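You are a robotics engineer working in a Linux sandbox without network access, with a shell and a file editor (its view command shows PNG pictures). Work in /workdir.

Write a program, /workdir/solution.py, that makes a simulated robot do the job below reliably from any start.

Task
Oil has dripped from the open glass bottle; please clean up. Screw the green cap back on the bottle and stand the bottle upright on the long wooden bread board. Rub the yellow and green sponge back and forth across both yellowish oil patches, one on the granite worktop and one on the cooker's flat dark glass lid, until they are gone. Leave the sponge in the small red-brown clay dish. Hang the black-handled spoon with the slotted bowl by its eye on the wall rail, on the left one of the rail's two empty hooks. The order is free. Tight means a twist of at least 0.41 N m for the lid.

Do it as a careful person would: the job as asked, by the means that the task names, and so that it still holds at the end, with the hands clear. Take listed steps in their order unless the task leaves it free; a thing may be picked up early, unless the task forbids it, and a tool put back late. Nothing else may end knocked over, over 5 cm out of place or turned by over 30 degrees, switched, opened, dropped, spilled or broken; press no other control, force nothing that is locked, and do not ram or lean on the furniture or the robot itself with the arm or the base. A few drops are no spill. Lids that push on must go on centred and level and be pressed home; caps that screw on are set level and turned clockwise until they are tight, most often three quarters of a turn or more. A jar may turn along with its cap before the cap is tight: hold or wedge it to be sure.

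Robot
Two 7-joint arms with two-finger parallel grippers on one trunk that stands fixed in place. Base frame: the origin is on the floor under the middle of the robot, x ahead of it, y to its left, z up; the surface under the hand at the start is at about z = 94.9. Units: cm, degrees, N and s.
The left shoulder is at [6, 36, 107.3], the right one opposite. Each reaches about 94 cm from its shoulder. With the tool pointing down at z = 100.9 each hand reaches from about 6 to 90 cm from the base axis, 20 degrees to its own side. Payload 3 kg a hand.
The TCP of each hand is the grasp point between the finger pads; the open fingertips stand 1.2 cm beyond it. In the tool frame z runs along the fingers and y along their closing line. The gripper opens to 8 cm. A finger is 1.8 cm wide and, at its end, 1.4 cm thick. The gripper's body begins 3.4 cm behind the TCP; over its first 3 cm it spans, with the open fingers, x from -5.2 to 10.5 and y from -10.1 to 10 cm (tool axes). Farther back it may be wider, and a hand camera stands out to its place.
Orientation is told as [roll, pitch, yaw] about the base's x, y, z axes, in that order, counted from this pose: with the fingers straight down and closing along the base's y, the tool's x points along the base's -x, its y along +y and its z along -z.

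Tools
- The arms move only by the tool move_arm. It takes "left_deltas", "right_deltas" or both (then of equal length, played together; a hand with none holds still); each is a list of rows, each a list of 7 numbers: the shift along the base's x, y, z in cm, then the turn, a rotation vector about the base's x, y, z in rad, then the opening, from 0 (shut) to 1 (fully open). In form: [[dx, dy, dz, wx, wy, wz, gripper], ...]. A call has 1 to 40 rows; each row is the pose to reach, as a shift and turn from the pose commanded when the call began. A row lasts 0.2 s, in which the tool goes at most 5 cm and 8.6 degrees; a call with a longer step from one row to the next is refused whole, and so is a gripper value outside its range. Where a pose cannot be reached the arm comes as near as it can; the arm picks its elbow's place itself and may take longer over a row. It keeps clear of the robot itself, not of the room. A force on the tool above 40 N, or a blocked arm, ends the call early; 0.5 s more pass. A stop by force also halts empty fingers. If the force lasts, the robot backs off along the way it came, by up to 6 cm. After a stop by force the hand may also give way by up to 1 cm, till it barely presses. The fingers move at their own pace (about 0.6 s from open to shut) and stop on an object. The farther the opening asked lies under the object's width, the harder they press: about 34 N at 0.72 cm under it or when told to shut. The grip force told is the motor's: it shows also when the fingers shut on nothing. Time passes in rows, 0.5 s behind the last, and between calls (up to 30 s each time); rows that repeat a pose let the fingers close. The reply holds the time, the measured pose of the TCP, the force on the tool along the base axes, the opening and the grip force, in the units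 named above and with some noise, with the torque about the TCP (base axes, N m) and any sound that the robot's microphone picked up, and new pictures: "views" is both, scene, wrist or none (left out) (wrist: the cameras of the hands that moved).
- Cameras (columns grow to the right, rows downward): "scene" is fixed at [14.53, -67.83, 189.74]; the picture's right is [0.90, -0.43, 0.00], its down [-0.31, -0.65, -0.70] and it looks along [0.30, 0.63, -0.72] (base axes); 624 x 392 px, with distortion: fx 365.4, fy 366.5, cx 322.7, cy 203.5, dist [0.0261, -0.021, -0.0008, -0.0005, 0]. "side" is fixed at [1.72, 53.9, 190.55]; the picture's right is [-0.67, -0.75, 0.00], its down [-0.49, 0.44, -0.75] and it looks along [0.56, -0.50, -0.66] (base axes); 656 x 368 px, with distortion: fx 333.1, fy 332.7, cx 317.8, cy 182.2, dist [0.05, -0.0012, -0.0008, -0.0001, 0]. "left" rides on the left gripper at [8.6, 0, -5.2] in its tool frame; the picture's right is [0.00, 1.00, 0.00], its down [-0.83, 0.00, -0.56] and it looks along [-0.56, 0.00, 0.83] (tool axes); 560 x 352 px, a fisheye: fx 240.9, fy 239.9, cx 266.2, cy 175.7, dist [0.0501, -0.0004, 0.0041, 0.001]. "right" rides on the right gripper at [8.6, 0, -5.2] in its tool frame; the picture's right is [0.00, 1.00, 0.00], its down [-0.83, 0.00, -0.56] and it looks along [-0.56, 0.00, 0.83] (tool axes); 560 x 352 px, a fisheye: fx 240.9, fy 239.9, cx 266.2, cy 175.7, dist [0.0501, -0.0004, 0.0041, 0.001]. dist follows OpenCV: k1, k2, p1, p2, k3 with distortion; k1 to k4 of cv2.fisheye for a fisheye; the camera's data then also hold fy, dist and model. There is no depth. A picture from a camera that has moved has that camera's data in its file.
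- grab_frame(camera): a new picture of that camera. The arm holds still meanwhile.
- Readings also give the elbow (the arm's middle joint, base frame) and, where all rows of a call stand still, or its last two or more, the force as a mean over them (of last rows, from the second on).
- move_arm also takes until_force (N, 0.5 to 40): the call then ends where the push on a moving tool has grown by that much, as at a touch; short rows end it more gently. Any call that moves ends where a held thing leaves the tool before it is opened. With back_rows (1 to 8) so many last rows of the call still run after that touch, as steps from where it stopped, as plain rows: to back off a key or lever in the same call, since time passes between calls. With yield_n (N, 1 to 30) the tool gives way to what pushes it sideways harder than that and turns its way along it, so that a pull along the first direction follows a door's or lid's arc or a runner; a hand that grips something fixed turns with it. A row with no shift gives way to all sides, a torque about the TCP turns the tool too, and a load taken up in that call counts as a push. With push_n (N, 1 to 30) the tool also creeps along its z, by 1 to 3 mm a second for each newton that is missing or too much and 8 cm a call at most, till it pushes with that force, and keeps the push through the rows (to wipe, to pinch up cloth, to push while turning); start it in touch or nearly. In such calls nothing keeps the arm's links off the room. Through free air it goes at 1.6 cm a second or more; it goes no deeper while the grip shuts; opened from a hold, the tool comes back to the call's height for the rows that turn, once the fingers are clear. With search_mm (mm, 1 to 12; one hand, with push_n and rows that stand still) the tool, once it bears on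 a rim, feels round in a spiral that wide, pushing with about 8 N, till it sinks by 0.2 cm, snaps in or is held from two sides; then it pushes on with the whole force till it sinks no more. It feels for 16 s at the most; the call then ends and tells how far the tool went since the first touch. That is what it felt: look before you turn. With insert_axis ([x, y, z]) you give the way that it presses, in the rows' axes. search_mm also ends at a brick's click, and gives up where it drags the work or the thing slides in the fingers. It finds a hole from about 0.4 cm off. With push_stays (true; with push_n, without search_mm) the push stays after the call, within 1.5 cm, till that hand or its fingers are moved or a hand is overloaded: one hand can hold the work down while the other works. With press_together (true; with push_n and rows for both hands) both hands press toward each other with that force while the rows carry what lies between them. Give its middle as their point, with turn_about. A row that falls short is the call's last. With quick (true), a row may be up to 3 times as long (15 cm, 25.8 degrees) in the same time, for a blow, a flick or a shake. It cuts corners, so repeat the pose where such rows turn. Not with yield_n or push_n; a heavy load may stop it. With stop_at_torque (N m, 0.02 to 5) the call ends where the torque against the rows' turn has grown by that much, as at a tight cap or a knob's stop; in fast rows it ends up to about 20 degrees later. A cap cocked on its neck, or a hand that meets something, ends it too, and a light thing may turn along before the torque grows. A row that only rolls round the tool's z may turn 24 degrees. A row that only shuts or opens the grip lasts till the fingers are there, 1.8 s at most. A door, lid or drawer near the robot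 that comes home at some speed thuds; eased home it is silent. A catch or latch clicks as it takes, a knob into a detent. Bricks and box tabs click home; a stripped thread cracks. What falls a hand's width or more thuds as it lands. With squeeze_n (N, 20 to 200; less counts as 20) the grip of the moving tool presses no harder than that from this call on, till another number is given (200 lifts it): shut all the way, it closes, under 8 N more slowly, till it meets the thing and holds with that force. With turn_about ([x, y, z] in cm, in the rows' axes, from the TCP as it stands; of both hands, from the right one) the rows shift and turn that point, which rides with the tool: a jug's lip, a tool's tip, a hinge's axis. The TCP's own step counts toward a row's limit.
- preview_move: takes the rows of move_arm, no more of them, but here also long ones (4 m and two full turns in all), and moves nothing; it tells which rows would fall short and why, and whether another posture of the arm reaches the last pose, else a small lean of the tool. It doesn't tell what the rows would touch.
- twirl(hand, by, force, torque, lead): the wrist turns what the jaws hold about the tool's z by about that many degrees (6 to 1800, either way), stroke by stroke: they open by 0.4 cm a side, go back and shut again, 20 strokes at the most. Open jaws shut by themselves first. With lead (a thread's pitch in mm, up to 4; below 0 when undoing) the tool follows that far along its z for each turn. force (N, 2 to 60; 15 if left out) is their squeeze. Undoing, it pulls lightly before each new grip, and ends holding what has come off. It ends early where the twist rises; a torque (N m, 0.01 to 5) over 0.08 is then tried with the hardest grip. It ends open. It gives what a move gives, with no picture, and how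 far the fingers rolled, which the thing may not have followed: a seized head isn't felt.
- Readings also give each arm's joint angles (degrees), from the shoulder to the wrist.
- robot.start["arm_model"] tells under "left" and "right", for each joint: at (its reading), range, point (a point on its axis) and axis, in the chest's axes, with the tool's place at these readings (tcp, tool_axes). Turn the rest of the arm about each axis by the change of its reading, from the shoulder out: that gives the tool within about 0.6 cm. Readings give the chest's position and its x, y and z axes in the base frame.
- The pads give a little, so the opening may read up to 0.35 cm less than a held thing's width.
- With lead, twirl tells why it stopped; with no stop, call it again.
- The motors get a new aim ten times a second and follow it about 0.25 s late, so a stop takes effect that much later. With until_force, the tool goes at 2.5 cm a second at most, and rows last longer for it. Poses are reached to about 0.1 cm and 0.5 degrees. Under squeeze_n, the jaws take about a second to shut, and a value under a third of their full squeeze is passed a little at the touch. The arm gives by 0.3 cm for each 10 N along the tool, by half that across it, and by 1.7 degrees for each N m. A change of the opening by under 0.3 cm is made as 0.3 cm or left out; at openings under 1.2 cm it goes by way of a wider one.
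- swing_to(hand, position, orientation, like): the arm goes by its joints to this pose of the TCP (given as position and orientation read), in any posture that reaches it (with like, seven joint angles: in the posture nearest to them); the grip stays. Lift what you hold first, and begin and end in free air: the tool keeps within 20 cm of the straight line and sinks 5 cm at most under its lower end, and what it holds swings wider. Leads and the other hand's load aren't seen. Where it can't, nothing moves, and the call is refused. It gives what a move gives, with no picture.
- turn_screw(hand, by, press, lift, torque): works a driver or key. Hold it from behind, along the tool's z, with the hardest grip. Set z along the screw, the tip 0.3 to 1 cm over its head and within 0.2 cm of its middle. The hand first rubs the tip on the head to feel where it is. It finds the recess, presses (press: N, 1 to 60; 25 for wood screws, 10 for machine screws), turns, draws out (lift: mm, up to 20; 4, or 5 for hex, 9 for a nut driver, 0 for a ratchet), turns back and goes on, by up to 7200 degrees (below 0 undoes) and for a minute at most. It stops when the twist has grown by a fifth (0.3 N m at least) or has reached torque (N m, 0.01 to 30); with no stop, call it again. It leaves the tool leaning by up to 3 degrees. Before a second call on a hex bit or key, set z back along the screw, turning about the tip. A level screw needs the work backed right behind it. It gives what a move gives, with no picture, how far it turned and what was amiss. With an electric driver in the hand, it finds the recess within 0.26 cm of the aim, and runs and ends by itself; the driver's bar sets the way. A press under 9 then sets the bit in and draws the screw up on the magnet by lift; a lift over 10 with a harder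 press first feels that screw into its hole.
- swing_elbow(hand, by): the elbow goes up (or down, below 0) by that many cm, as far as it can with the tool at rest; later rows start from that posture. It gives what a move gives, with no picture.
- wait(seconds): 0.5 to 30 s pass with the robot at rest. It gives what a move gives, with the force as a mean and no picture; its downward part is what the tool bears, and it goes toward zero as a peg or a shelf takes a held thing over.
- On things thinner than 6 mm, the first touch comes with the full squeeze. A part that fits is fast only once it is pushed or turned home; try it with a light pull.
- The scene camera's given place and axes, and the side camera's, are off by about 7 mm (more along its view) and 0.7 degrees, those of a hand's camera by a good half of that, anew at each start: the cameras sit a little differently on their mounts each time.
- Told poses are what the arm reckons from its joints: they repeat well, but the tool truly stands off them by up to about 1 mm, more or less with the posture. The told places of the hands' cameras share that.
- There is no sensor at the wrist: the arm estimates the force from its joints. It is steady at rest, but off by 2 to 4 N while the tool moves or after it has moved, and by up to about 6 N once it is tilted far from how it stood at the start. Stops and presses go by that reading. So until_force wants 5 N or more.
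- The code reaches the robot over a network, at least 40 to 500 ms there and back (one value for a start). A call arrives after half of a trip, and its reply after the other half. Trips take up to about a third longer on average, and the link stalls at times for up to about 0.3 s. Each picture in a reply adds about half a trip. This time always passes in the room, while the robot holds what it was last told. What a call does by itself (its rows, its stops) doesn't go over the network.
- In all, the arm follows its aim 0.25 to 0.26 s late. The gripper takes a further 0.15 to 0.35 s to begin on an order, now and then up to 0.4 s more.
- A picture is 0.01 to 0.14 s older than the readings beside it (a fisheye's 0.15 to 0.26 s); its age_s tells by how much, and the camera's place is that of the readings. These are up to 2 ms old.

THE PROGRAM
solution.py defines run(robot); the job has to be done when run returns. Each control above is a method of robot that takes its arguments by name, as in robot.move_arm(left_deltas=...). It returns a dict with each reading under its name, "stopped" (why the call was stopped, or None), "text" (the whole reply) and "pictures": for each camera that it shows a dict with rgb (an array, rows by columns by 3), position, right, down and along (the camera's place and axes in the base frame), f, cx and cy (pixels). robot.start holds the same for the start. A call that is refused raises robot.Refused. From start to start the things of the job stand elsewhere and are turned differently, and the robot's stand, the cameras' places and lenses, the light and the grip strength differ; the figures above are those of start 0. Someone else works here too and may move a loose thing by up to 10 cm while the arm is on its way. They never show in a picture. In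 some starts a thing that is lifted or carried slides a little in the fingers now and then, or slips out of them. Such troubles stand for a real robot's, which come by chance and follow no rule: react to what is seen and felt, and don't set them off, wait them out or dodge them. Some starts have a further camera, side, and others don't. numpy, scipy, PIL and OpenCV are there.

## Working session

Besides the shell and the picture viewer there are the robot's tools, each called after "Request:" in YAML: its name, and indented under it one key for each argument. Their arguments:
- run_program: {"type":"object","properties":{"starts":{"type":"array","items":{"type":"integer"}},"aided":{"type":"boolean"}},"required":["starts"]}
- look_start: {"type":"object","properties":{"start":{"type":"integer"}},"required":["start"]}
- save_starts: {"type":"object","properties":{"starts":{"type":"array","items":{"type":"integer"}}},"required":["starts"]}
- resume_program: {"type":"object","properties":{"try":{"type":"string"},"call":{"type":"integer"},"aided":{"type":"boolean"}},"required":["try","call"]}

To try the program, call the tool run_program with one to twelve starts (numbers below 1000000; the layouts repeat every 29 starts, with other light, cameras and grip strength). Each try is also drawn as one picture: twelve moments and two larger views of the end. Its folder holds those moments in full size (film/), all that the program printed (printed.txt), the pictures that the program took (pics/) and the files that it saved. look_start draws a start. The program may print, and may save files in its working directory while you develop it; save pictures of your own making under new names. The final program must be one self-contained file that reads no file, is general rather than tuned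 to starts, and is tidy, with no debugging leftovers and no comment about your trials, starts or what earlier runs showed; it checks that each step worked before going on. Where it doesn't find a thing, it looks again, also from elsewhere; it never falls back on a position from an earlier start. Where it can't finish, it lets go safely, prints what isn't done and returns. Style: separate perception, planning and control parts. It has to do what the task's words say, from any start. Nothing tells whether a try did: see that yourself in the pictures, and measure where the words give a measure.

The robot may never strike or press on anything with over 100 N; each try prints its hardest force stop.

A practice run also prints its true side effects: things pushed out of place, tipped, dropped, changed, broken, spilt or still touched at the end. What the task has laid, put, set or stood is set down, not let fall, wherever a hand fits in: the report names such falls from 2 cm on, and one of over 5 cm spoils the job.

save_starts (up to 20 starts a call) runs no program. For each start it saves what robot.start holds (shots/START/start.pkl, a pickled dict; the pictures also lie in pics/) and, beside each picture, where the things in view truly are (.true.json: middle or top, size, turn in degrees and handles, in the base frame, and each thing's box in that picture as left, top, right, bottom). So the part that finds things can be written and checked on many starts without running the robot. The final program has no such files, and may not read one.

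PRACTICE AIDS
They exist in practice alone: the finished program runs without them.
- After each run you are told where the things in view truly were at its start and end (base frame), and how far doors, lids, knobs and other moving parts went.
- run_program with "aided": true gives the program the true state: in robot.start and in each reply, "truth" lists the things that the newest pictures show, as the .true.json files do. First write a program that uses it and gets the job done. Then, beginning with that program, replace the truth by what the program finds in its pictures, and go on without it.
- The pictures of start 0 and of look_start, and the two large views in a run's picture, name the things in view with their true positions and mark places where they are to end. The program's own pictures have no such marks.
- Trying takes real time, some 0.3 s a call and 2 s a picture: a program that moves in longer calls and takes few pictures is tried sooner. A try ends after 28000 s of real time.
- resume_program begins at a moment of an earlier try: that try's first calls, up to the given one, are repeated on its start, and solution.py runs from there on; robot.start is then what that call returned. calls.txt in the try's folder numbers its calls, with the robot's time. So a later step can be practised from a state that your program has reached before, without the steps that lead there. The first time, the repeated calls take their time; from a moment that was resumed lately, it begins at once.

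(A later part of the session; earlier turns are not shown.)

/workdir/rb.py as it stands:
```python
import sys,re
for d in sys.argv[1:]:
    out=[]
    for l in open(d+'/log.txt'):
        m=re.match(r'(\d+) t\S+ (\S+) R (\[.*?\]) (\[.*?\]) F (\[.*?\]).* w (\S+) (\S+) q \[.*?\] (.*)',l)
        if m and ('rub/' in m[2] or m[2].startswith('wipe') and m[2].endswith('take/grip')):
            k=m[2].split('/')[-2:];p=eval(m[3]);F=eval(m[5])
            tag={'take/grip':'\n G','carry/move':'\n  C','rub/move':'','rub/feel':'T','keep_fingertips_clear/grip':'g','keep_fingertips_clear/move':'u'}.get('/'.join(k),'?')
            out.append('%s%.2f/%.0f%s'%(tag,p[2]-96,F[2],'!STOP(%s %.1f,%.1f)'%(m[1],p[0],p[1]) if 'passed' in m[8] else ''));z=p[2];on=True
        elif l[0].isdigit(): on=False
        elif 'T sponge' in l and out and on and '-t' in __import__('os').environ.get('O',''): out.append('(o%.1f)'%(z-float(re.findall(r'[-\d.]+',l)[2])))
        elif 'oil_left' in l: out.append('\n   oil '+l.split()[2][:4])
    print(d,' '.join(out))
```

Request:
run_program:
  starts: [785789,492813,21858]
  aided: true

```text
start 785789: the program ran to its end; ended at 380 s after 145 calls; force stops 0; side effects: none; picture: runs/022_start785789/film.png
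truly, at the start (base frame, cm): screw-top oil bottle middle [51.7, 7.6, 107.3], turned -109.0 degrees; long bread board middle [75.0, -8.5, 95.7], turned -89.0 degrees; sponge middle [47.3, -22.9, 96.5]; small clay dish middle [48.3, 41.8, 96.8], turned 156.0 degrees; slotted spoon middle [71.6, 18.2, 95.7], turned -90.0 degrees; tool rail hook 6 top [89.8, -13.0, 137.1], turned -90.0 degrees
truly, at the end (base frame, cm): screw-top oil bottle middle [74.8, 3.0, 108.9], turned -117.0 degrees; long bread board middle [75.0, -8.5, 95.7], turned -89.0 degrees; sponge middle [48.3, 42.1, 97.3]; small clay dish middle [48.3, 41.9, 96.8], turned 156.0 degrees; slotted spoon middle [90.1, -12.8, 120.7], turned 99.0 degrees; tool rail hook 6 top [89.8, -13.0, 137.1], turned -90.0 degrees; oven dial middle [31.8, -44.0, 83.2], turned to 0.0 degrees (shut 0.0, open 240.0); cooker glass lid middle [54.1, -77.5, 94.0], turned to -0.0 degrees (shut 0.0, open 90.0); front left burner knob middle [31.8, -57.3, 83.2], turned to 0.0 degrees (shut 0.0, open 180.0); back left burner knob middle [31.8, -64.5, 83.2], turned to 0.0 degrees (shut 0.0, open 180.0); serving spoon middle [90.0, -24.5, 119.6], turned -90.0 degrees; coffee cup middle [74.2, 53.6, 119.6], turned 71.0 degrees; middle burner knob middle [31.8, -71.8, 83.2], turned to 0.0 degrees (shut 0.0, open 180.0)
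truly, parts that move: top green drawer slides from 0 (shut) to 390 (open) mm: 0 at the start, 0 to 0 on the way, 0 at the end; cooker glass lid turns from 0 (shut) to 90 (open) degrees: -0 at the start, -0 to -0 on the way, -0 at the end; oven dial turns from 0 (shut) to 240 (open) degrees: 0 at the start, 0 to 0 on the way, 0 at the end; front left burner knob turns from 0 (shut) to 180 (open) degrees: 0 at the start, 0 to 0 on the way, 0 at the end; microwave stop button slides from 0 (shut) to 3 (open) mm: -0 at the start, -0 to -0 on the way, -0 at the end; microwave start button slides from 0 (shut) to 3 (open) mm: -0 at the start, -0 to -0 on the way, -0 at the end; back left burner knob turns from 0 (shut) to 180 (open) degrees: 0 at the start, 0 to 0 on the way, 0 at the end; middle burner knob turns from 0 (shut) to 180 (open) degrees: 0 at the start, 0 to 0 on the way, 0 at the end
[]

start 492813: the program ran to its end; ended at 392 s after 151 calls; force stops 0; side effects: none; picture: runs/022_start492813/film.png
truly, at the start (base frame, cm): screw-top oil bottle middle [38.2, 10.1, 107.3], turned -161.0 degrees; long bread board middle [68.6, -6.0, 95.7], turned 86.0 degrees; sponge middle [30.8, -16.5, 96.5]; small clay dish middle [52.2, 42.6, 96.8], turned 156.0 degrees; slotted spoon middle [66.6, 23.0, 95.7], turned -90.0 degrees; tool rail hook 6 top [84.8, -8.0, 137.1], turned -90.0 degrees
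truly, at the end (base frame, cm): screw-top oil bottle middle [68.5, 7.5, 108.9], turned 174.0 degrees; long bread board middle [68.6, -6.0, 95.7], turned 86.0 degrees; sponge middle [52.2, 42.6, 97.3]; small clay dish middle [52.2, 42.6, 96.8], turned 156.0 degrees; slotted spoon middle [85.1, -8.0, 120.7], turned 83.0 degrees; tool rail hook 6 top [84.8, -8.0, 137.1], turned -90.0 degrees; oven dial middle [26.8, -39.0, 83.2], turned to 0.0 degrees (shut 0.0, open 240.0); cooker glass lid middle [49.2, -72.5, 94.0], turned to -0.0 degrees (shut 0.0, open 90.0); front left burner knob middle [26.8, -52.3, 83.2], turned to 0.0 degrees (shut 0.0, open 180.0); back left burner knob middle [26.8, -59.5, 83.2], turned to 0.0 degrees (shut 0.0, open 180.0); serving spoon middle [85.1, -19.5, 119.6], turned -90.0 degrees; coffee cup middle [69.1, 61.9, 105.1], turned 7.0 degrees; middle burner knob middle [26.8, -66.8, 83.2], turned to 0.0 degrees (shut 0.0, open 180.0)
truly, parts that move: top green drawer slides from 0 (shut) to 390 (open) mm: 0 at the start, 0 to 0 on the way, 0 at the end; cooker glass lid turns from 0 (shut) to 90 (open) degrees: -0 at the start, -0 to -0 on the way, -0 at the end; oven dial turns from 0 (shut) to 240 (open) degrees: 0 at the start, 0 to 0 on the way, 0 at the end; front left burner knob turns from 0 (shut) to 180 (open) degrees: 0 at the start, 0 to 0 on the way, 0 at the end; back left burner knob turns from 0 (shut) to 180 (open) degrees: 0 at the start, 0 to 0 on the way, 0 at the end; microwave start button slides from 0 (shut) to 3 (open) mm: -0 at the start, -0 to -0 on the way, -0 at the end; microwave stop button slides from 0 (shut) to 3 (open) mm: -0 at the start, -0 to -0 on the way, -0 at the end; middle burner knob turns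 from 0 (shut) to 180 (open) degrees: 0 at the start, 0 to 0 on the way, 0 at the end
[]

start 21858: the program ran to its end; ended at 422 s after 153 calls; force stops 0; side effects: none; picture: runs/022_start21858/film.png
truly, at the start (base frame, cm): screw-top oil bottle middle [47.8, 10.0, 107.3], turned 53.0 degrees; long bread board middle [65.0, -3.5, 95.7], turned -89.0 degrees; sponge middle [32.9, -20.3, 96.5]; small clay dish middle [40.4, 44.7, 96.8], turned 144.0 degrees; slotted spoon middle [61.6, 23.2, 95.7], turned -90.0 degrees; tool rail hook 6 top [79.8, -8.0, 137.1], turned -90.0 degrees
truly, at the end (base frame, cm): screw-top oil bottle middle [65.2, 4.9, 108.9], turned 4.0 degrees; long bread board middle [65.0, -3.5, 95.7], turned -89.0 degrees; sponge middle [40.4, 44.7, 97.3]; small clay dish middle [40.4, 44.7, 96.8], turned 144.0 degrees; slotted spoon middle [80.1, -8.0, 120.7], turned 100.0 degrees; tool rail hook 6 top [79.8, -8.0, 137.1], turned -90.0 degrees; coffee cup middle [64.2, 58.6, 119.6], turned 71.0 degrees; oven dial middle [21.8, -39.0, 83.2], turned to 0.0 degrees (shut 0.0, open 240.0); cooker glass lid middle [44.1, -72.5, 94.0], turned to -0.0 degrees (shut 0.0, open 90.0); front left burner knob middle [21.8, -52.3, 83.2], turned to 0.0 degrees (shut 0.0, open 180.0); coffee cup middle [64.2, 61.9, 105.1], turned 7.0 degrees; back left burner knob middle [21.8, -59.5, 83.2], turned to 0.0 degrees (shut 0.0, open 180.0); coffee cup middle [66.5, 64.8, 117.2], turned -58.0 degrees; serving spoon middle [80.0, -19.5, 119.6], turned -90.0 degrees; coffee cup middle [70.9, 58.4, 117.5], turned -164.0 degrees; coffee cup middle [68.2, 57.5, 104.9], turned 137.0 degrees
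truly, parts that move: oven dial turns from 0 (shut) to 240 (open) degrees: 0 at the start, 0 to 0 on the way, 0 at the end; cooker glass lid turns from 0 (shut) to 90 (open) degrees: -0 at the start, -0 to -0 on the way, -0 at the end; microwave time dial turns from 0 (shut) to 330 (open) degrees: -0 at the start, -0 to -0 on the way, -0 at the end; microwave stop button slides from 0 (shut) to 3 (open) mm: -0 at the start, -0 to -0 on the way, -0 at the end; microwave start button slides from 0 (shut) to 3 (open) mm: -0 at the start, -0 to -0 on the way, -0 at the end; front left burner knob turns from 0 (shut) to 180 (open) degrees: 0 at the start, 0 to 0 on the way, 0 at the end; back left burner knob turns from 0 (shut) to 180 (open) degrees: 0 at the start, 0 to 0 on the way, 0 at the end
[]
```

```bash
cd /workdir; for d in runs/022_*; do echo $d; grep -A12 "shift_bottle/feel" $d/log.txt | grep -E "feel|T bottle|plan_righting" | sed -E 's/ F \[.*w / w /; s/ q .*//; s/, Pose.*//' | cut -c1-120; done; python3 rb.py runs/018_* runs/022_* | tr -d '\n' | sed 's/runs/\nruns/g' | sed -E 's/\/-?[0-9]+//g; s/ +/ /g' | cut -c1-200
```

```text
runs/022_start21858
53 t159.3 cap_bottle/shift_bottle/feel L [64.48, 6.46, 106.28] [-135.0, 89.7, -14.9] w lies on the row's line, as far al
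      T bottle [ 65.3   5.  108.9] tilt 0 yaw 4.0
    = plan_righting (np.float64(0.0859656553727653)
runs/022_start492813
52 t143.5 cap_bottle/shift_bottle/feel L [69.19, 7.97, 105.01] [-64.5, 90.0, 58.1] w lies on the row's line, as far alon
      T bottle [ 69.3   7.7 108.9] tilt 0 yaw 168.0
    = plan_righting (np.float64(0.059100152131641)
      T bottle [ 68.5   7.5 108.9] tilt 0 yaw 174.0
runs/022_start785789
53 t146.0 cap_bottle/shift_bottle/feel L [74.67, 3.15, 104.97] [-177.3, 89.9, -55.9] w lies on the row's line, as far al
      T bottle [ 75.    2.8 108.9] tilt 1 yaw -117.0
    = plan_righting (np.float64(-1.3856864356981176)
      T bottle [ 74.8   3.  108.9] tilt 0 yaw -117.0

runs_start108474 G0.97 C4.19 1.77 T0.51 0.35 0.32 0.28 0.28 0.23 0.19 g0.40 u1.74 u0.70 g0.86 0.42 C4.11 1.88 T0.95 0.72 0.70 0.71 0.70 0.69 0.70 0.67 oil 0.05 oil 0.15
runs_start170256 G0.96 C4.29 1.66 T0.61 0.47 0.42 0.37 0.36 0.36 0.34 0.30 C4.16 1.92 T0.78 0.65 0.64 0.60 0.61 0.61 0.59 0.60 oil 0.26 oil 0.09
runs_start280510 G0.91 C4.23 1.71 T0.49 0.38 0.34 0.33 0.32 0.33 0.28 0.33 C4.17 2.00 T0.73 0.57 0.56 0.54 0.56 0.54 0.53 0.49 oil 0.16 oil 0.15
runs_start32330 G0.89 C4.28 1.70 T0.51 0.38 0.33 0.30 0.32 0.30 0.30 0.29 C4.16 1.88 T0.75 0.63 0.58 0.56 0.56 0.60 0.55 0.55 oil 0.25 oil 0.13
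runs_start492813 G0.95 C4.31 1.65 T0.51 0.43 0.44 0.42 0.44 0.43 0.40 0.41 C4.33 1.83 T0.75 0.70 0.66 0.67 0.68 0.69 0.67 0.66 oil 0.24 oil 0.15
runs_start577159 G0.91 C4.20 1.75 T0.47 0.33 0.28 0.25 0.22 0.20 0.14 g0.35 u1.54 u0.90 g0.94 0.56 C4.17 1.85 T1.09 0.90 0.86 0.89 0.85 0.88 0.85 0.84 oil 0.21 oil 0.08
runs_start589203 G0.85 C4.26 1.73 T0.45 0.32 0.28 0.26 0.25 0.25 0.22 0.23 C4.23 1.88 T0.65 0.53 0.50 0.51 0.51 0.50 0.51 0.49 oil 0.25 oil 0.10
runs_start661779 G0.91 C4.28 1.69 T0.48 0.38 0.34 0.32 0.33 0.31 0.31 0.31 C4.22 1.90 T0.72 0.61 0.59 0.55 0.54 0.51 0.46 0.44 oil 0.22 oil 0.20
runs_start66897 G0.97 C4.26 1.63 T0.56 0.43 0.37 0.41 0.35 0.38 0.37 0.36 C4.19 1.91 T0.83 0.66 0.67 0.65 0.66 0.65 0.64 0.62 oil 0.21 oil 0.13
runs_start756223 G0.91 C4.23 1.80 T0.42 0.33 0.32 0.33 0.35 0.31 0.32 0.34 C4.22 1.89 T0.74 0.65 0.63 0.62 0.59 0.61 0.61 0.57 oil 0.27 oil 0.16
runs_start785789 G0.94 C4.23 1.74 T0.44 0.24 0.20 0.18 g0.37 u1.56 u0.83 g0.93 0.48 0.46 0.42 0.42 C4.10 1.95 T1.06 0.80 0.76 0.75 0.75 0.75 0.77 0.72 oil 0.14 oil 0.08
runs_start812961 G0.96 C4.26 1.71 T0.56 0.44 0.38 0.37 0.36 0.35 0.31 0.33 C4.12 1.90 T0.78 0.65 0.60 0.59 0.60 0.60 0.57 0.52 oil 0.26 oil 0.09
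runs_start21858 G0.95 C4.26 1.64 T0.48 0.37 0.34 0.36 0.35 0.33 0.28 0.28 C4.20 1.88 T0.75 0.58 0.58 0.59 0.57 0.58 0.55 0.53 oil 0.15 oil 0.19
runs_start492813 G0.91 C4.32 1.67 T0.45 0.37 0.39 0.40 0.41 0.33 0.33 0.32 C4.36 1.89 T0.74 0.68 0.67 0.66 0.68 0.69 0.65 0.69 oil 0.11 oil 0.13
runs_start785789 G0.96 C4.26 1.73 T0.49 0.31 0.27 0.22 0.20 0.20 0.17 g0.37 u1.57 u0.80 g0.88 0.45 C4.13 1.84 T1.05 0.81 0.75 0.75 0.73 0.73 0.72 0.70 oil 0.21 oil 0.10
```

```bash
cd /workdir; ls; wc -l src/*.py; cat build.sh
```

```text
__pycache__
build.sh
dev
dv.py
ed.py
fake.py
fuzz.py
lg.sh
mkshift.py
mont.py
mounts.pkl
pics
qd.py
rb.py
runs
shots
solution.py
src
start0
summ.py
t1.py
t10.py
t11.py
t12.py
t13.py
t14.py
t15.py
t16.py
t17.py
t18.py
t19.py
t2.py
t20.py
t21.py
t22.py
t23.py
t24.py
t25.py
t26.py
t27.py
t28.py
t29.py
t3.py
t30.py
t31.py
t32.py
t33.py
t34.py
t35.py
t36.py
t37.py
t38.py
t39.py
t4.py
t40.py
t5.py
t6.py
t7.py
t8.py
t9.py
v
  185 src/a_head.py
  119 src/b_view.py
  366 src/c_find.py
   56 src/d_rail.py
   43 src/e_held.py
  328 src/f_plan.py
  118 src/g_rig.py
  465 src/h_job.py
 1680 total
#!/bin/bash
cd /workdir; cat src/*.py > solution.py; [ "$1" = final ] || cat dev/wrap.py >> solution.py; python3 -m py_compile solution.py && wc -l solution.py
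```

```bash
cd /workdir; cat src/a_head.py src/b_view.py src/c_find.py
```

```text
"""Clean up the oil: cap the bottle on the board, wipe both patches, stow the sponge, hang the spoon.

Lengths are in cm, angles in degrees, forces in N; places are in the robot's base frame.
"""
import itertools
from contextlib import contextmanager, suppress
from dataclasses import dataclass

import cv2
import numpy as np
from scipy import ndimage, optimize, signal
from scipy.spatial.transform import Rotation

HANDS = ("left", "right")
SIDE = {"left": 1, "right": -1}
OTHER = {"left": "right", "right": "left"}
EX, EY, EZ = np.eye(3)
DOWN = np.diag([-1.0, 1.0, -1.0])
FULL_OPENING = 8.0
FINGERTIP = 1.2
DECK_FRONT = 29.0  # nearer than this, the cameras see the robot's own deck

# The sizes of the things of the job.
WORKTOP, LID_TOP = 94.9, 94.7
BOTTLE_HEIGHT, BOTTLE_RADIUS, COLLAR_HEIGHT = 24.8, 3.3, 23.0
CAP_HEIGHT, CAP_RADIUS = 1.6, 1.65
BOARD_SIZE = (46.0, 20.0, 1.6)
SPONGE_SIZE, SCOURER = (9.0, 6.0, 3.2), 0.7
DISH_RADIUS, DISH_HEIGHT = 6.2, 3.9
HANDLE_SIZE = (12.0, 1.6, 0.5)
HANDLE_LEVEL = WORKTOP + 0.8
EYE_RADIUS, EYE_WIRE, BOWL_RADIUS = 1.01, 0.46, 3.5
HANDLE_TO_EYE, HANDLE_TO_BOWL = 7.55, 21.0  # from the handle's middle
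RAIL_RADIUS, WALL_DISTANCE = 0.6, 85.0
HOOK_TIP, HOOK_CROOK = np.array([-1.95, 0.0, -4.45]), np.array([-0.15, 0.0, -5.45])  # from the front of the rail
BOARD_TOP, DISH_FLOOR = WORKTOP + BOARD_SIZE[2], WORKTOP + 0.7


class Trouble(Exception):
    """A step did not go as planned."""


# ======================================================================================
# Geometry
# ======================================================================================

def unit(v):
    v = np.asarray(v, float)
    return v / np.linalg.norm(v, axis=-1, keepdims=True)


def distance(a, b):
    return np.linalg.norm(np.asarray(a, float) - b, axis=-1)


def at_height(xy, z):
    xy = np.asarray(xy, float)[..., :2]
    return np.concatenate([xy, np.full(xy.shape[:-1] + (1,), z)], axis=-1)


def heading(degrees):
    return np.array([np.cos(np.radians(degrees)), np.sin(np.radians(degrees)), 0.0])


def bearing(v):
    return np.degrees(np.arctan2(v[1], v[0]))


def wrap(degrees, period=360.0):
    return (degrees + period / 2) % period - period / 2


def turn(axis, degrees):
    return cv2.Rodrigues(np.asarray(axis, float) * np.radians(degrees))[0]


def rotation_between(start, end):
    return Rotation.from_matrix(end @ start.T).as_rotvec()


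def pointing_down(yaw=0.0, pitch=0.0):
    """Tool axes with the fingers down; a positive pitch tips them towards the camera's side."""
    return turn(EZ, yaw) @ turn(EY, pitch) @ DOWN


def pointing_level(yaw):
    """Tool axes with the fingers level and the camera on top."""
    ahead = heading(yaw)
    return np.column_stack([EZ, np.cross(ahead, EZ), ahead])


def circle(radius, count=48):
    angles = np.arange(count) * 2 * np.pi / count
    return radius * np.column_stack([np.cos(angles), np.sin(angles), np.zeros(count)])


def cylinder(foot, radius, height, axes=np.eye(3)):
    rim = circle(radius, 32)
    return np.vstack([rim, rim + height * EZ]) @ axes.T + foot


def box(centre, size, axes):
    return np.array(list(itertools.product((-0.5, 0.5), repeat=3))) * size @ axes.T + centre


@dataclass
class Thing:
    """Where something lies: its middle and the direction of its length."""
    centre: np.ndarray
    yaw: float = 0.0


@dataclass
class Pose:
    """Where a tool is: its TCP, and its x, y and z axes as columns."""
    position: np.ndarray
    axes: np.ndarray

    def shifted(self, by):
        return Pose(self.position + by, self.axes)

    def raised(self, by):
        return self.shifted(by * EZ)

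    def at_height(self, z):
        return Pose(at_height(self.position, z), self.axes)

    def drawn_back(self, by):
        return self.shifted(-by * self.axes[:, 2])

    def place(self, local):
        return self.position + np.asarray(local, float) @ self.axes.T

    def towards(self, other, share):
        rotation = Rotation.from_rotvec(share * rotation_between(self.axes, other.axes)).as_matrix()
        return Pose(self.position + share * (other.position - self.position), rotation @ self.axes)


class Sheet:
    """A raster of points on a plane: rows run along `first`, columns along `second`."""

    def __init__(self, origin, first, second, first_span, second_span, step):
        self.origin, self.first, self.second = (np.asarray(v, float) for v in (origin, first, second))
        self.low = np.array([first_span[0], second_span[0]], float)
        self.step = step
        self.shape = tuple(int(round((b - a) / step)) + 1 for a, b in (first_span, second_span))
        self.points = self.place(np.moveaxis(np.indices(self.shape), 0, -1))

    @classmethod
    def level(cls, z, x_span, y_span, step):
        return cls([0, 0, z], EX, EY, x_span, y_span, step)

    @classmethod
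    def around(cls, xy, z, reach, step):
        return cls(at_height(xy, z), EX, EY, (-reach, reach), (-reach, reach), step)

    def place(self, index):
        along = self.low + np.asarray(index, float) * self.step
        return self.origin + along[..., :1] * self.first + along[..., 1:] * self.second

    def blur(self, image, width):
        return cv2.GaussianBlur(np.asarray(image, np.float32), (0, 0), width / self.step)

    def annulus(self, inner, outer):
        span = np.arange(-int(outer / self.step) - 1, int(outer / self.step) + 2)
        radius = np.hypot(*np.meshgrid(span, span))
        cover = np.minimum(outer / self.step - radius, radius - inner / self.step if inner else 1.0)
        return np.clip(cover + 0.5, 0, 1).astype(np.float32)

    def ring_mean(self, image, inner, outer):
        kernel = self.annulus(inner, outer)
        return cv2.filter2D(np.asarray(image, np.float32), -1, kernel / kernel.sum(), borderType=cv2.BORDER_CONSTANT)

    def bridge(self, image, radius):
        """The image with dark gaps filled that are too narrow for a disc of this radius."""
        kernel = (self.annulus(0, radius) > 0.5).astype(np.uint8)
        return cv2.morphologyEx(np.asarray(image, np.float32), cv2.MORPH_CLOSE, kernel)

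    def blobs(self, mask, thinnest):
        """The points of each connected part of a mask, without slivers, the largest part first."""
        kernel = (self.annulus(0, thinnest / 2) > 0.5).astype(np.uint8)
        labels, count = ndimage.label(cv2.morphologyEx(mask.astype(np.uint8), cv2.MORPH_OPEN, kernel))
        return sorted((self.points[labels == n + 1] for n in range(count)), key=len, reverse=True)


# ======================================================================================
# Perception: the hand cameras
# ======================================================================================

GRANITE_GREY = 120.0


class View:
    """One fisheye picture of a hand camera."""

    def __init__(self, hand, picture, mount=np.zeros(6), balance=np.ones(3)):
        self.hand = hand
        self.rgb = np.asarray(picture["rgb"] * balance, np.float32)
        self.focal = np.array([picture["f"], picture.get("fy", picture["f"])])
        self.middle = np.array([picture["cx"], picture["cy"]])
        self.distortion = np.append(np.asarray(picture["dist"], float)[3::-1], 1.0)
        self.told_position = np.asarray(picture["position"], float)
        axes = np.column_stack([picture["right"], picture["down"], picture["along"]])
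        self.told_axes = Rotation.from_matrix(axes).as_matrix()
        self.set_mount(mount)

    def set_mount(self, mount):
        """Correct the told pose by a shift and a turn (degrees) in the camera's own axes."""
        self.position = self.told_position + self.told_axes @ mount[:3]
        self.axes = self.told_axes @ turn(mount[3:], 1.0)

    def pixel(self, points):
        local = (np.asarray(points, float) - self.position) @ self.axes
        off_axis = np.hypot(local[..., 0], local[..., 1]) + 1e-9
        angle = np.arctan2(off_axis, local[..., 2])
        bent = angle * np.polyval(self.distortion, angle ** 2)
        return local[..., :2] * (bent / off_axis)[..., None] * self.focal + self.middle

    def on_level(self, rays, z):
        return self.position + rays * ((z - self.position[2]) / rays[..., 2:])

    def sample(self, points, image=None):
        """The picture's values where a two-dimensional array of points shows in it."""
        where = self.pixel(points).astype(np.float32)
        image = self.rgb if image is None else np.asarray(image, np.float32)
        return cv2.remap(image, where[..., 0], where[..., 1], cv2.INTER_LINEAR)

    def frames(self, points):
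        """Whether points fall inside the picture."""
        where = self.pixel(points)
        inside = ((where > 1) & (where < np.array(self.rgb.shape[1::-1]) - 2)).all(axis=-1)
        return inside & (np.linalg.norm((where - self.middle) / self.focal, axis=-1) < 1.13)

    def sees(self, points):
        """Whether points fall in the part of the picture that open fingers leave free."""
        across, down = np.moveaxis((self.pixel(points) - self.middle) / self.focal, -1, 0)
        return self.frames(points) & ((down < 0.22) | ((np.abs(across) < 0.3) & (down < 0.55)))


def peak(score):
    """The highest point of a score map, to a fraction of a cell, and its height."""
    top = np.unravel_index(np.argmax(score), score.shape)
    place = np.array(top, float)
    for axis, index in enumerate(top):
        line = score[top[:axis] + (slice(None),) + top[axis + 1:]]
        if 0 < index < len(line) - 1:
            before, here, after = line[index - 1:index + 2]
            place[axis] += 0.5 * (after - before) / max(2 * here - before - after, 1e-9)
    return place, float(score[top])


def match_speckles(views, search):
    """For each pair of views, the camera rays under which both see the same bits of granite."""
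    sheet = Sheet.level(WORKTOP, (20, 84), (-36, 52), 0.125)
    half, reach = 16, int(search / sheet.step)
    grain, usable = [], []
    for view in views:
        grey = np.log(view.sample(sheet.points).mean(axis=-1) + 20)
        grain.append(sheet.blur(grey, 0.12) - sheet.blur(grey, 0.6))
        steep = unit(view.position - sheet.points)[..., 2] > 0.6
        usable.append(ndimage.minimum_filter(view.sees(sheet.points) & steep, 2 * half))
    edge = half + reach
    cells = list(itertools.product(*(range(edge, size - edge, 2 * half) for size in sheet.shape)))
    matches = []
    for a, b in itertools.combinations(range(len(views)), 2):
        found = []
        for i, j in cells:
            if usable[a][i, j] and usable[b][i, j]:
                score = cv2.matchTemplate(grain[b][i - edge:i + edge, j - edge:j + edge],
                                          grain[a][i - half:i + half, j - half:j + half], cv2.TM_CCOEFF_NORMED)
                place, height = peak(score)
                if height > 0.7 and (score > 0.7 * height).sum() < 25 and np.abs(place - reach).max() < reach - 1:
                    found.append([(i, j), place - reach + (i, j)])
        if len(found) >= 5:
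            points = sheet.place(found)
            matches.append([(views[k], unit(points[:, n] - views[k].position) @ views[k].axes)
                            for n, k in enumerate((a, b))])
    return matches


def calibrate_mounts(views):
    """How each hand's camera truly sits: the mounts with which all views agree on the granite."""
    def misfit(values):
        for view in views:
            view.set_mount(values.reshape(2, 6)[HANDS.index(view.hand)])
        gaps = [(a.on_level(rays_a @ a.axes.T, WORKTOP) - b.on_level(rays_b @ b.axes.T, WORKTOP))[:, :2].ravel()
                for (a, rays_a), (b, rays_b) in matches]
        return np.concatenate(gaps + [0.1 * values])

    values = np.zeros(12)
    for search in (3.0, 1.0):
        matches = match_speckles(views, search)
        values = optimize.least_squares(misfit, values, loss="soft_l1", f_scale=0.05).x
        misfit(values)
    return dict(zip(HANDS, values.reshape(2, 6)))


def calibrate_balance(views):
    """The gains of red, green and blue with which the granite looks a middling grey in these views."""
    points = Sheet.level(WORKTOP, (32, 58), (-20, 30), 0.5).points
    colours = np.vstack([view.sample(points)[view.sees(points)] for view in views]) + 1
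    return np.median(colours[:, 1:2] / colours, axis=0) * GRANITE_GREY / np.median(colours[:, 1])


# ======================================================================================
# Perception: colours and outlines
# ======================================================================================

def greenness(rgb):
    return np.log((rgb[..., 1] + 8) / (rgb[..., 0] + 8))


def yellowness(rgb):
    return np.log((rgb[..., 1] + 8) / (rgb[..., 2] + 8))


def above(values, threshold, softness):
    return np.clip((values - threshold) / softness, -1, 1)


def cap_colour(rgb, least_green=0.13):
    """Like the other colour tests: 1 where the colour is the thing's, -1 where it is not."""
    green = greenness(rgb)
    return np.minimum.reduce([above(green, least_green, 0.06), -above(green, 0.58, 0.06),
                              above(yellowness(rgb), 0.45, 0.15)])


def scourer_colour(rgb):
    return above(greenness(rgb), 0.45, 0.1)


def clay_colour(rgb):
    return -above(greenness(rgb), -0.45, 0.1)


def dish_colour(rgb):
    """The sponge may lie in the dish, so its green and its yellow count neither for nor against."""
    sponge = np.maximum(scourer_colour(rgb), above(yellowness(rgb), 0.95, 0.1))
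    return np.maximum(clay_colour(rgb), np.minimum(sponge, 0))


def board_colour(rgb):
    green = greenness(rgb)
    return np.minimum.reduce([above(green, -0.48, 0.05), -above(green, -0.11, 0.05),
                              above(yellowness(rgb), 0.4, 0.1), above(rgb[..., 1], 45, 8)])


def darkness(image, inside, beside):
    """Like a colour test, for a dark thing whose level and whose surroundings' level are known."""
    contrast = max(beside - inside, 10.0)
    return -above(image, inside + 0.4 * contrast, 0.2 * contrast)


def mosaic(views, sheet):
    """What a plane looks like, by the median of the views, and where any of them sees it."""
    colours = np.array([view.sample(sheet.points) for view in views])
    seen = np.array([view.sees(sheet.points) for view in views])
    colours[~seen] = np.inf
    colours.sort(axis=0)
    count = seen.sum(axis=0)[None, ..., None]
    middle = sum(np.take_along_axis(colours, index, 0)[0] for index in (np.maximum(count - 1, 0) // 2, count // 2)) / 2
    return np.where(count[0] > 0, middle, 110).astype(np.float32), seen.any(axis=0)


def work_area(z, step=0.25):
    return Sheet.level(z, (18, 92), (-75, 68), step)


def rectangle(points):
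    """The smallest rectangle round level points: the thing, its length and its width."""
    centre, (a, b), angle = cv2.minAreaRect(np.ascontiguousarray(points[:, :2], np.float32))
    return Thing(at_height(centre, points[0, 2]), wrap(angle if a >= b else angle + 90, 180)), max(a, b), min(a, b)


def outline(view, corners):
    """The outline in a view, in pixels, of the convex body that has these corners."""
    rays = unit(corners - view.position)
    axis = unit(rays.mean(axis=0))
    across = unit(np.cross(axis, view.axes[:, 1]))
    flat = rays @ np.column_stack([across, np.cross(axis, across)]) / (rays @ axis)[:, None]
    hull = rays[cv2.convexHull(flat.astype(np.float32), returnPoints=False).ravel()]
    shares = np.linspace(0, 1, 320 // len(corners), endpoint=False)[:, None]
    between = hull[:, None] * (1 - shares) + np.roll(hull, -1, axis=0)[:, None] * shares
    return view.pixel(view.position + between.reshape(-1, 3))


def fit_outline(view, evidence, body, guess, steps):
    """The values for which body(values) covers the most evidence, and the mean evidence that it covers."""
    row_sums = np.cumsum(np.pad(evidence.astype(float), 1), axis=1)

    def cover(values):
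        edge = outline(view, body(values))
        following = np.roll(edge, -1, axis=0)
        column, row = ((edge + following) / 2).T
        rise = following[:, 1] - edge[:, 1]
        area = column @ rise
        total = ndimage.map_coordinates(row_sums, [row + 1, column + 0.5], order=1, mode="nearest") @ rise
        return total * np.sign(area), abs(area)

    values = np.asarray(guess, float)
    for scale in (1.0, -0.3):
        simplex = np.vstack([values, values + scale * np.diag(steps)])
        options = {"initial_simplex": simplex, "xatol": 0.01, "fatol": 0.5, "maxfev": 250}
        values = optimize.minimize(lambda v: -cover(v)[0], values, method="Nelder-Mead", options=options).x
    total, area = cover(values)
    return values, total / max(area, 1.0)


def nearest_view(views, corners):
    """The closest view that shows all these points."""
    showing = [view for view in views if view.sees(corners).all()]
    return min(showing, key=lambda view: distance(view.position, corners.mean(axis=0)), default=None)


def fit_thing(view, thing, body, evidence, step=0.4):
    """The thing, shifted and turned to where its body covers the evidence, and the mean evidence there."""
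    def moved(values):
        return Thing(thing.centre + at_height(values, 0), thing.yaw + values[2])

    values, quality = fit_outline(view, evidence, lambda v: body(moved(v)), np.zeros(3), (step, step, 3.0))
    return moved(values), quality


def settle(views, rough, body, colour, least=0.4):
    """Make a rough find exact in the closest view; None if its outline isn't there."""
    view = nearest_view(views, body(rough))
    if view is None:
        return None
    thing, quality = fit_thing(view, rough, body, colour(view))
    return thing if quality > least and distance(thing.centre, rough.centre) < 2.5 else None


# ======================================================================================
# Perception: the things of the job
# ======================================================================================

def collar_score(view, sheet):
    """By how much a ring round each point is more olive green than what lies inside and outside it."""
    olive = np.clip(greenness(view.rgb), 0, 0.2) * np.clip(2 * yellowness(view.rgb), 0, 1)
    olive = view.sample(sheet.points, olive) * view.frames(sheet.points)
    beside = np.maximum(sheet.ring_mean(olive, 0.4, 1.05), sheet.ring_mean(olive, 1.95, 2.5))
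    return sheet.ring_mean(olive, 1.3, 1.7) - beside


def find_bottle(views, foot_level):
    """The foot of the open bottle, by the green collar under its mouth."""
    z = foot_level + COLLAR_HEIGHT
    sheet = work_area(z, 0.2)
    seen = np.array([view.sees(sheet.points) for view in views])
    scores = np.array([collar_score(view, sheet) for view in views]) * seen
    place, score = peak(scores.sum(axis=0) / np.sqrt(np.maximum(seen.sum(axis=0), 1)))
    showing = [view for view in views if view.sees(sheet.place(place))]
    if score < 0.06 or not showing:
        return None
    sheet = Sheet.around(sheet.place(place), z, 3.2, 0.05)
    place, _ = peak(sum(collar_score(view, sheet) for view in showing))
    return Thing(at_height(sheet.place(place), foot_level))


def top_corners(bottle):
    return cylinder(bottle.centre + (COLLAR_HEIGHT - 0.2) * EZ, CAP_RADIUS, CAP_HEIGHT + 0.8)


def find_capped_bottle(views, foot_level):
    """The foot of the bottle, by the cap on top of it."""
    sheet = work_area(foot_level + COLLAR_HEIGHT + 1.0)
    for points in sheet.blobs(cap_colour(mosaic(views, sheet)[0]) > 0, 2.2):
        bottle, _, width = rectangle(at_height(points, foot_level))
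        bottle = settle(views, bottle, top_corners, lambda view: cap_colour(view.rgb)) if width < 5.0 else None
        if bottle:
            return bottle
    return None


def find_cap(views):
    for level in (WORKTOP, BOARD_TOP):
        sheet = work_area(level + CAP_HEIGHT / 2)
        colours, _ = mosaic(views, sheet)
        for points in sheet.blobs(cap_colour(colours) > 0, 1.5):
            cap, length, _ = rectangle(points)
            around = np.abs(distance(sheet.points, cap.centre) - 2.8) < 0.4
            on_board = (board_colour(colours[around]) > 0).mean() > 0.55
            if 2.3 < length < 5.5 and on_board == (level == BOARD_TOP):
                cap = settle(views, cap, lambda c: cylinder(at_height(c.centre, level), CAP_RADIUS, CAP_HEIGHT),
                             lambda view: cap_colour(view.rgb))
                if cap:
                    return cap
    return None


def scourer_corners(sponge):
    return box(sponge.centre + (SPONGE_SIZE[2] - SCOURER) / 2 * EZ, (*SPONGE_SIZE[:2], SCOURER), turn(EZ, sponge.yaw))


def perched_sponge(view, sponge):
    """The sponge at its true height, if from nearby it looks too large to be lying on its support."""
    sight = view.position - sponge.centre

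    def moved(values):
        return Thing(sponge.centre + at_height(values, 0) + values[2] * sight / sight[2], sponge.yaw + values[3])

    values, _ = fit_outline(view, scourer_colour(view.rgb), lambda v: scourer_corners(moved(v)),
                            np.zeros(4), (0.3, 0.3, 1.0, 2.0))
    return moved(values) if values[2] > 1.5 and np.linalg.norm(sight) < 22 else None


def find_sponge(views, level):
    """The sponge, by the green scourer on top of it."""
    sheet = work_area(level + SPONGE_SIZE[2] - SCOURER / 2)
    for points in sheet.blobs(scourer_colour(mosaic(views, sheet)[0]) > 0, 2.0):
        sponge, length, width = rectangle(at_height(points, level + SPONGE_SIZE[2] / 2))
        if 7 < length < 14 and 4.5 < width < 9:
            sponge = settle(views, sponge, scourer_corners, lambda view: scourer_colour(view.rgb))
            if sponge:
                closest = min(views, key=lambda view: distance(view.position, sponge.centre))
                return perched_sponge(closest, sponge) or sponge
    return None


def dish_corners(dish):
    foot = circle(DISH_RADIUS - 0.9, 32) - (DISH_HEIGHT - 0.3) * EZ
    return dish.centre + np.vstack([circle(DISH_RADIUS, 32) + 0.3 * EZ, foot])


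def find_dish(views):
    sheet = work_area(WORKTOP + DISH_HEIGHT - 0.3)
    colours, _ = mosaic(views, sheet)
    clay = (clay_colour(colours) > -0.5) & (colours.max(axis=-1) > 30)
    for points in sheet.blobs(ndimage.binary_fill_holes(sheet.bridge(clay, 3.8)), 7.0):
        dish, length, width = rectangle(points)
        if width > 8 and length < 18:
            dish = settle(views, dish, dish_corners, lambda view: dish_colour(view.rgb), least=0.15)
            if dish:
                return dish
    return None


def board_corners(board):
    return box(at_height(board.centre, BOARD_TOP - BOARD_SIZE[2] / 2), BOARD_SIZE, turn(EZ, board.yaw))


def find_board(views):
    sheet = work_area(BOARD_TOP - 0.3)
    wood = ndimage.binary_fill_holes(sheet.blur(board_colour(mosaic(views, sheet)[0]), 0.4) > 0)
    for points in sheet.blobs(wood, 8.0):
        board, length, width = rectangle(points)
        if abs(length - BOARD_SIZE[0]) < 4 and abs(width - BOARD_SIZE[1]) < 3:
            return board
    return None


def find_past_load(view, name, known):
    """The dish or the board, near where it was, in a view that the hand's load partly covers."""
    body, colour = {"dish": (dish_corners, clay_colour), "board": (board_corners, board_colour)}[name]
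    evidence = colour(view.rgb)
    covered = slice(int(view.middle[1] + view.focal[1] * (-0.2 if name == "dish" else 0.22)), None)
    evidence[covered] = np.maximum(evidence[covered], 0)
    thing, quality = fit_thing(view, known, body, evidence, step=2.0)
    return thing if quality > 0.15 else None


def handle_corners(spoon):
    return box(spoon.centre, HANDLE_SIZE, turn(EZ, spoon.yaw))


def handle_darkness(view, middle_line, across):
    """Evidence for the black handle, scaled by its own level and the level beside it."""
    image = view.rgb.max(axis=-1)
    inside = np.median(view.sample(middle_line[None], image))
    side_lines = np.array([middle_line + apart * across for apart in (-2.2, -1.6, 1.6, 2.2)])
    beside = np.percentile(view.sample(side_lines, image), 60)
    return darkness(image, inside, beside) if inside < 0.6 * beside else -np.ones_like(image)


def speckle_along(view, start, direction):
    """How much the brightness changes along the strip where the spoon's smooth steel shaft would lie."""
    strip = Sheet(start, direction, np.cross(EZ, direction), (7.0, 15.0), (-0.2, 0.2), 0.1)
    if not view.frames(strip.points).all():
        return None
    level = np.log(view.sample(strip.points).mean(axis=(1, 2)) + 8)
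    return np.median(np.abs(level[4:] - level[:-4]))


def find_spoon(views, known=None):
    """The middle of the spoon's handle, and the direction from there to its bowl."""
    sheet = work_area(HANDLE_LEVEL, 0.2)
    colours, _ = mosaic(views, sheet)
    level = sheet.blur(colours.max(axis=-1), 0.15)
    bridged = sheet.bridge(sheet.blur(level, 0.3), 2.0)
    for points in sheet.blobs((level < 0.47 * bridged) & (bridged > 35), 0.8):
        spoon, length, width = rectangle(points)
        if not (10 < length < 15.5 and width < 3.0 and spoon.centre[0] > DECK_FRONT):
            continue
        along, across = heading(spoon.yaw), heading(spoon.yaw + 90)
        line = spoon.centre + np.linspace(-4, 4, 40)[:, None] * along
        spoon = settle(views, spoon, handle_corners, lambda view: handle_darkness(view, line, across))
        if spoon is None:
            continue
        if known and abs(wrap(spoon.yaw - known.yaw, 180)) < 45:
            return Thing(spoon.centre, known.yaw + wrap(spoon.yaw - known.yaw, 180))
        ends = [[speckle_along(view, spoon.centre, way * along) for way in (1, -1)] for view in views]
        ends = [pair for pair in ends if None not in pair]
        if ends:
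            ahead, behind = np.median(ends, axis=0)
            return Thing(spoon.centre, wrap(spoon.yaw + (0 if ahead < behind else 180)))
    return None


def largest_part(mask):
    labels, _ = ndimage.label(mask)
    return labels == 1 + np.argmax(np.bincount(labels.ravel(), minlength=2)[1:])


def surface_area(sheet, colours, seen, on_lid):
    """Where the cooker's lid is, a rectangle of mostly dark rows and columns, or else the worktop beside it."""
    ahead = seen & (sheet.points[..., 0] > DECK_FRONT)
    dark = ahead & (colours[..., 1] < 0.45 * GRANITE_GREY)
    columns = largest_part(2 * dark.sum(axis=0) > ahead.sum(axis=0))
    rows = largest_part(2 * dark[:, columns].sum(axis=1) > ahead[:, columns].sum(axis=1))
    return rows[:, None] & columns if on_lid else seen & ~columns


def oil_contrast(sheet, colours, area, on_lid):
    """How much like oil an area looks, where a patch stands out by about 1, and where its surface is bare."""
    colours = sheet.blur(colours, 0.2 if on_lid else 0.45)
    red, green, blue = np.moveaxis(colours, -1, 0)
    if on_lid:
        oily = (green - 0.3 * red - 0.45 * blue) / 8
        surface = (green < 80) & (greenness(colours) < 0.05)
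    else:
        yellow, orange = np.minimum(red, green) - blue, np.maximum(red - green, 0)
        oily = (yellow - 1.5 * orange + 0.2 * (green - GRANITE_GREY)) / 24  # shadows are yellowish too, but darker
        surface = (np.abs(greenness(colours)) < 0.1) & (np.abs(oily - 0.75) < 1.75) & (green > 45)
    return oily, ndimage.minimum_filter(surface & area, int(1.6 / sheet.step))


def patch_score(sheet, oily, surface):
    """By how much a small disc at each place is oilier all over than the surface round it, and that level."""
    wide = ndimage.minimum_filter(surface, int(4.0 / sheet.step)) & (sheet.points[..., 0] > DECK_FRONT)
    share = sheet.ring_mean(surface, 6.0, 9.0)
    background = sheet.ring_mean(oily * surface, 6.0, 9.0) / np.maximum(share, 0.01)
    core = cv2.erode(sheet.blur(oily, 0.4), (sheet.annulus(0, 2.0) > 0.5).astype(np.uint8))
    return (core - background) * wide * np.clip(2.5 * share - 0.75, 0, 1), background


def find_patch(views, on_lid):
    """The points of the oil patch on the granite or on the cooker's lid."""
    sheet = work_area(LID_TOP if on_lid else WORKTOP)
    colours, seen = mosaic(views, sheet)
    oily, surface = oil_contrast(sheet, colours, surface_area(sheet, colours, seen, on_lid), on_lid)
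    score, background = patch_score(sheet, oily, surface)
    place, strength = peak(score)
    if strength < 0.45:
        return None
    cell, middle = tuple(np.round(place).astype(int)), sheet.place(place)
    threshold = (sheet.ring_mean(oily, 0, 2.0)[cell] + background[cell]) / 2
    parts = sheet.blobs((oily > threshold) & surface & (distance(sheet.points, middle) < 8), 1.2)
    return min(parts, key=lambda points: distance(points, middle).min(), default=None)


def oil_left(views, patch, on_lid):
    """How strongly the oiliest spot of a patch stands out from the surface beside it."""
    sheet = Sheet.around(patch.mean(axis=0), patch[0, 2], 11, 0.25)
    apart = distance(sheet.points[..., None, :], patch[::3]).min(axis=-1)
    oily, surface = oil_contrast(sheet, *mosaic(views, sheet), on_lid)
    beside = surface & (apart > 1.0) & (apart < 4.0)
    background = sheet.blur(oily * beside, 2.0) / np.maximum(sheet.blur(beside, 2.0), 0.001)
    return sheet.blur((oily - background) * surface, 0.4)[apart < 0.5].max()
```

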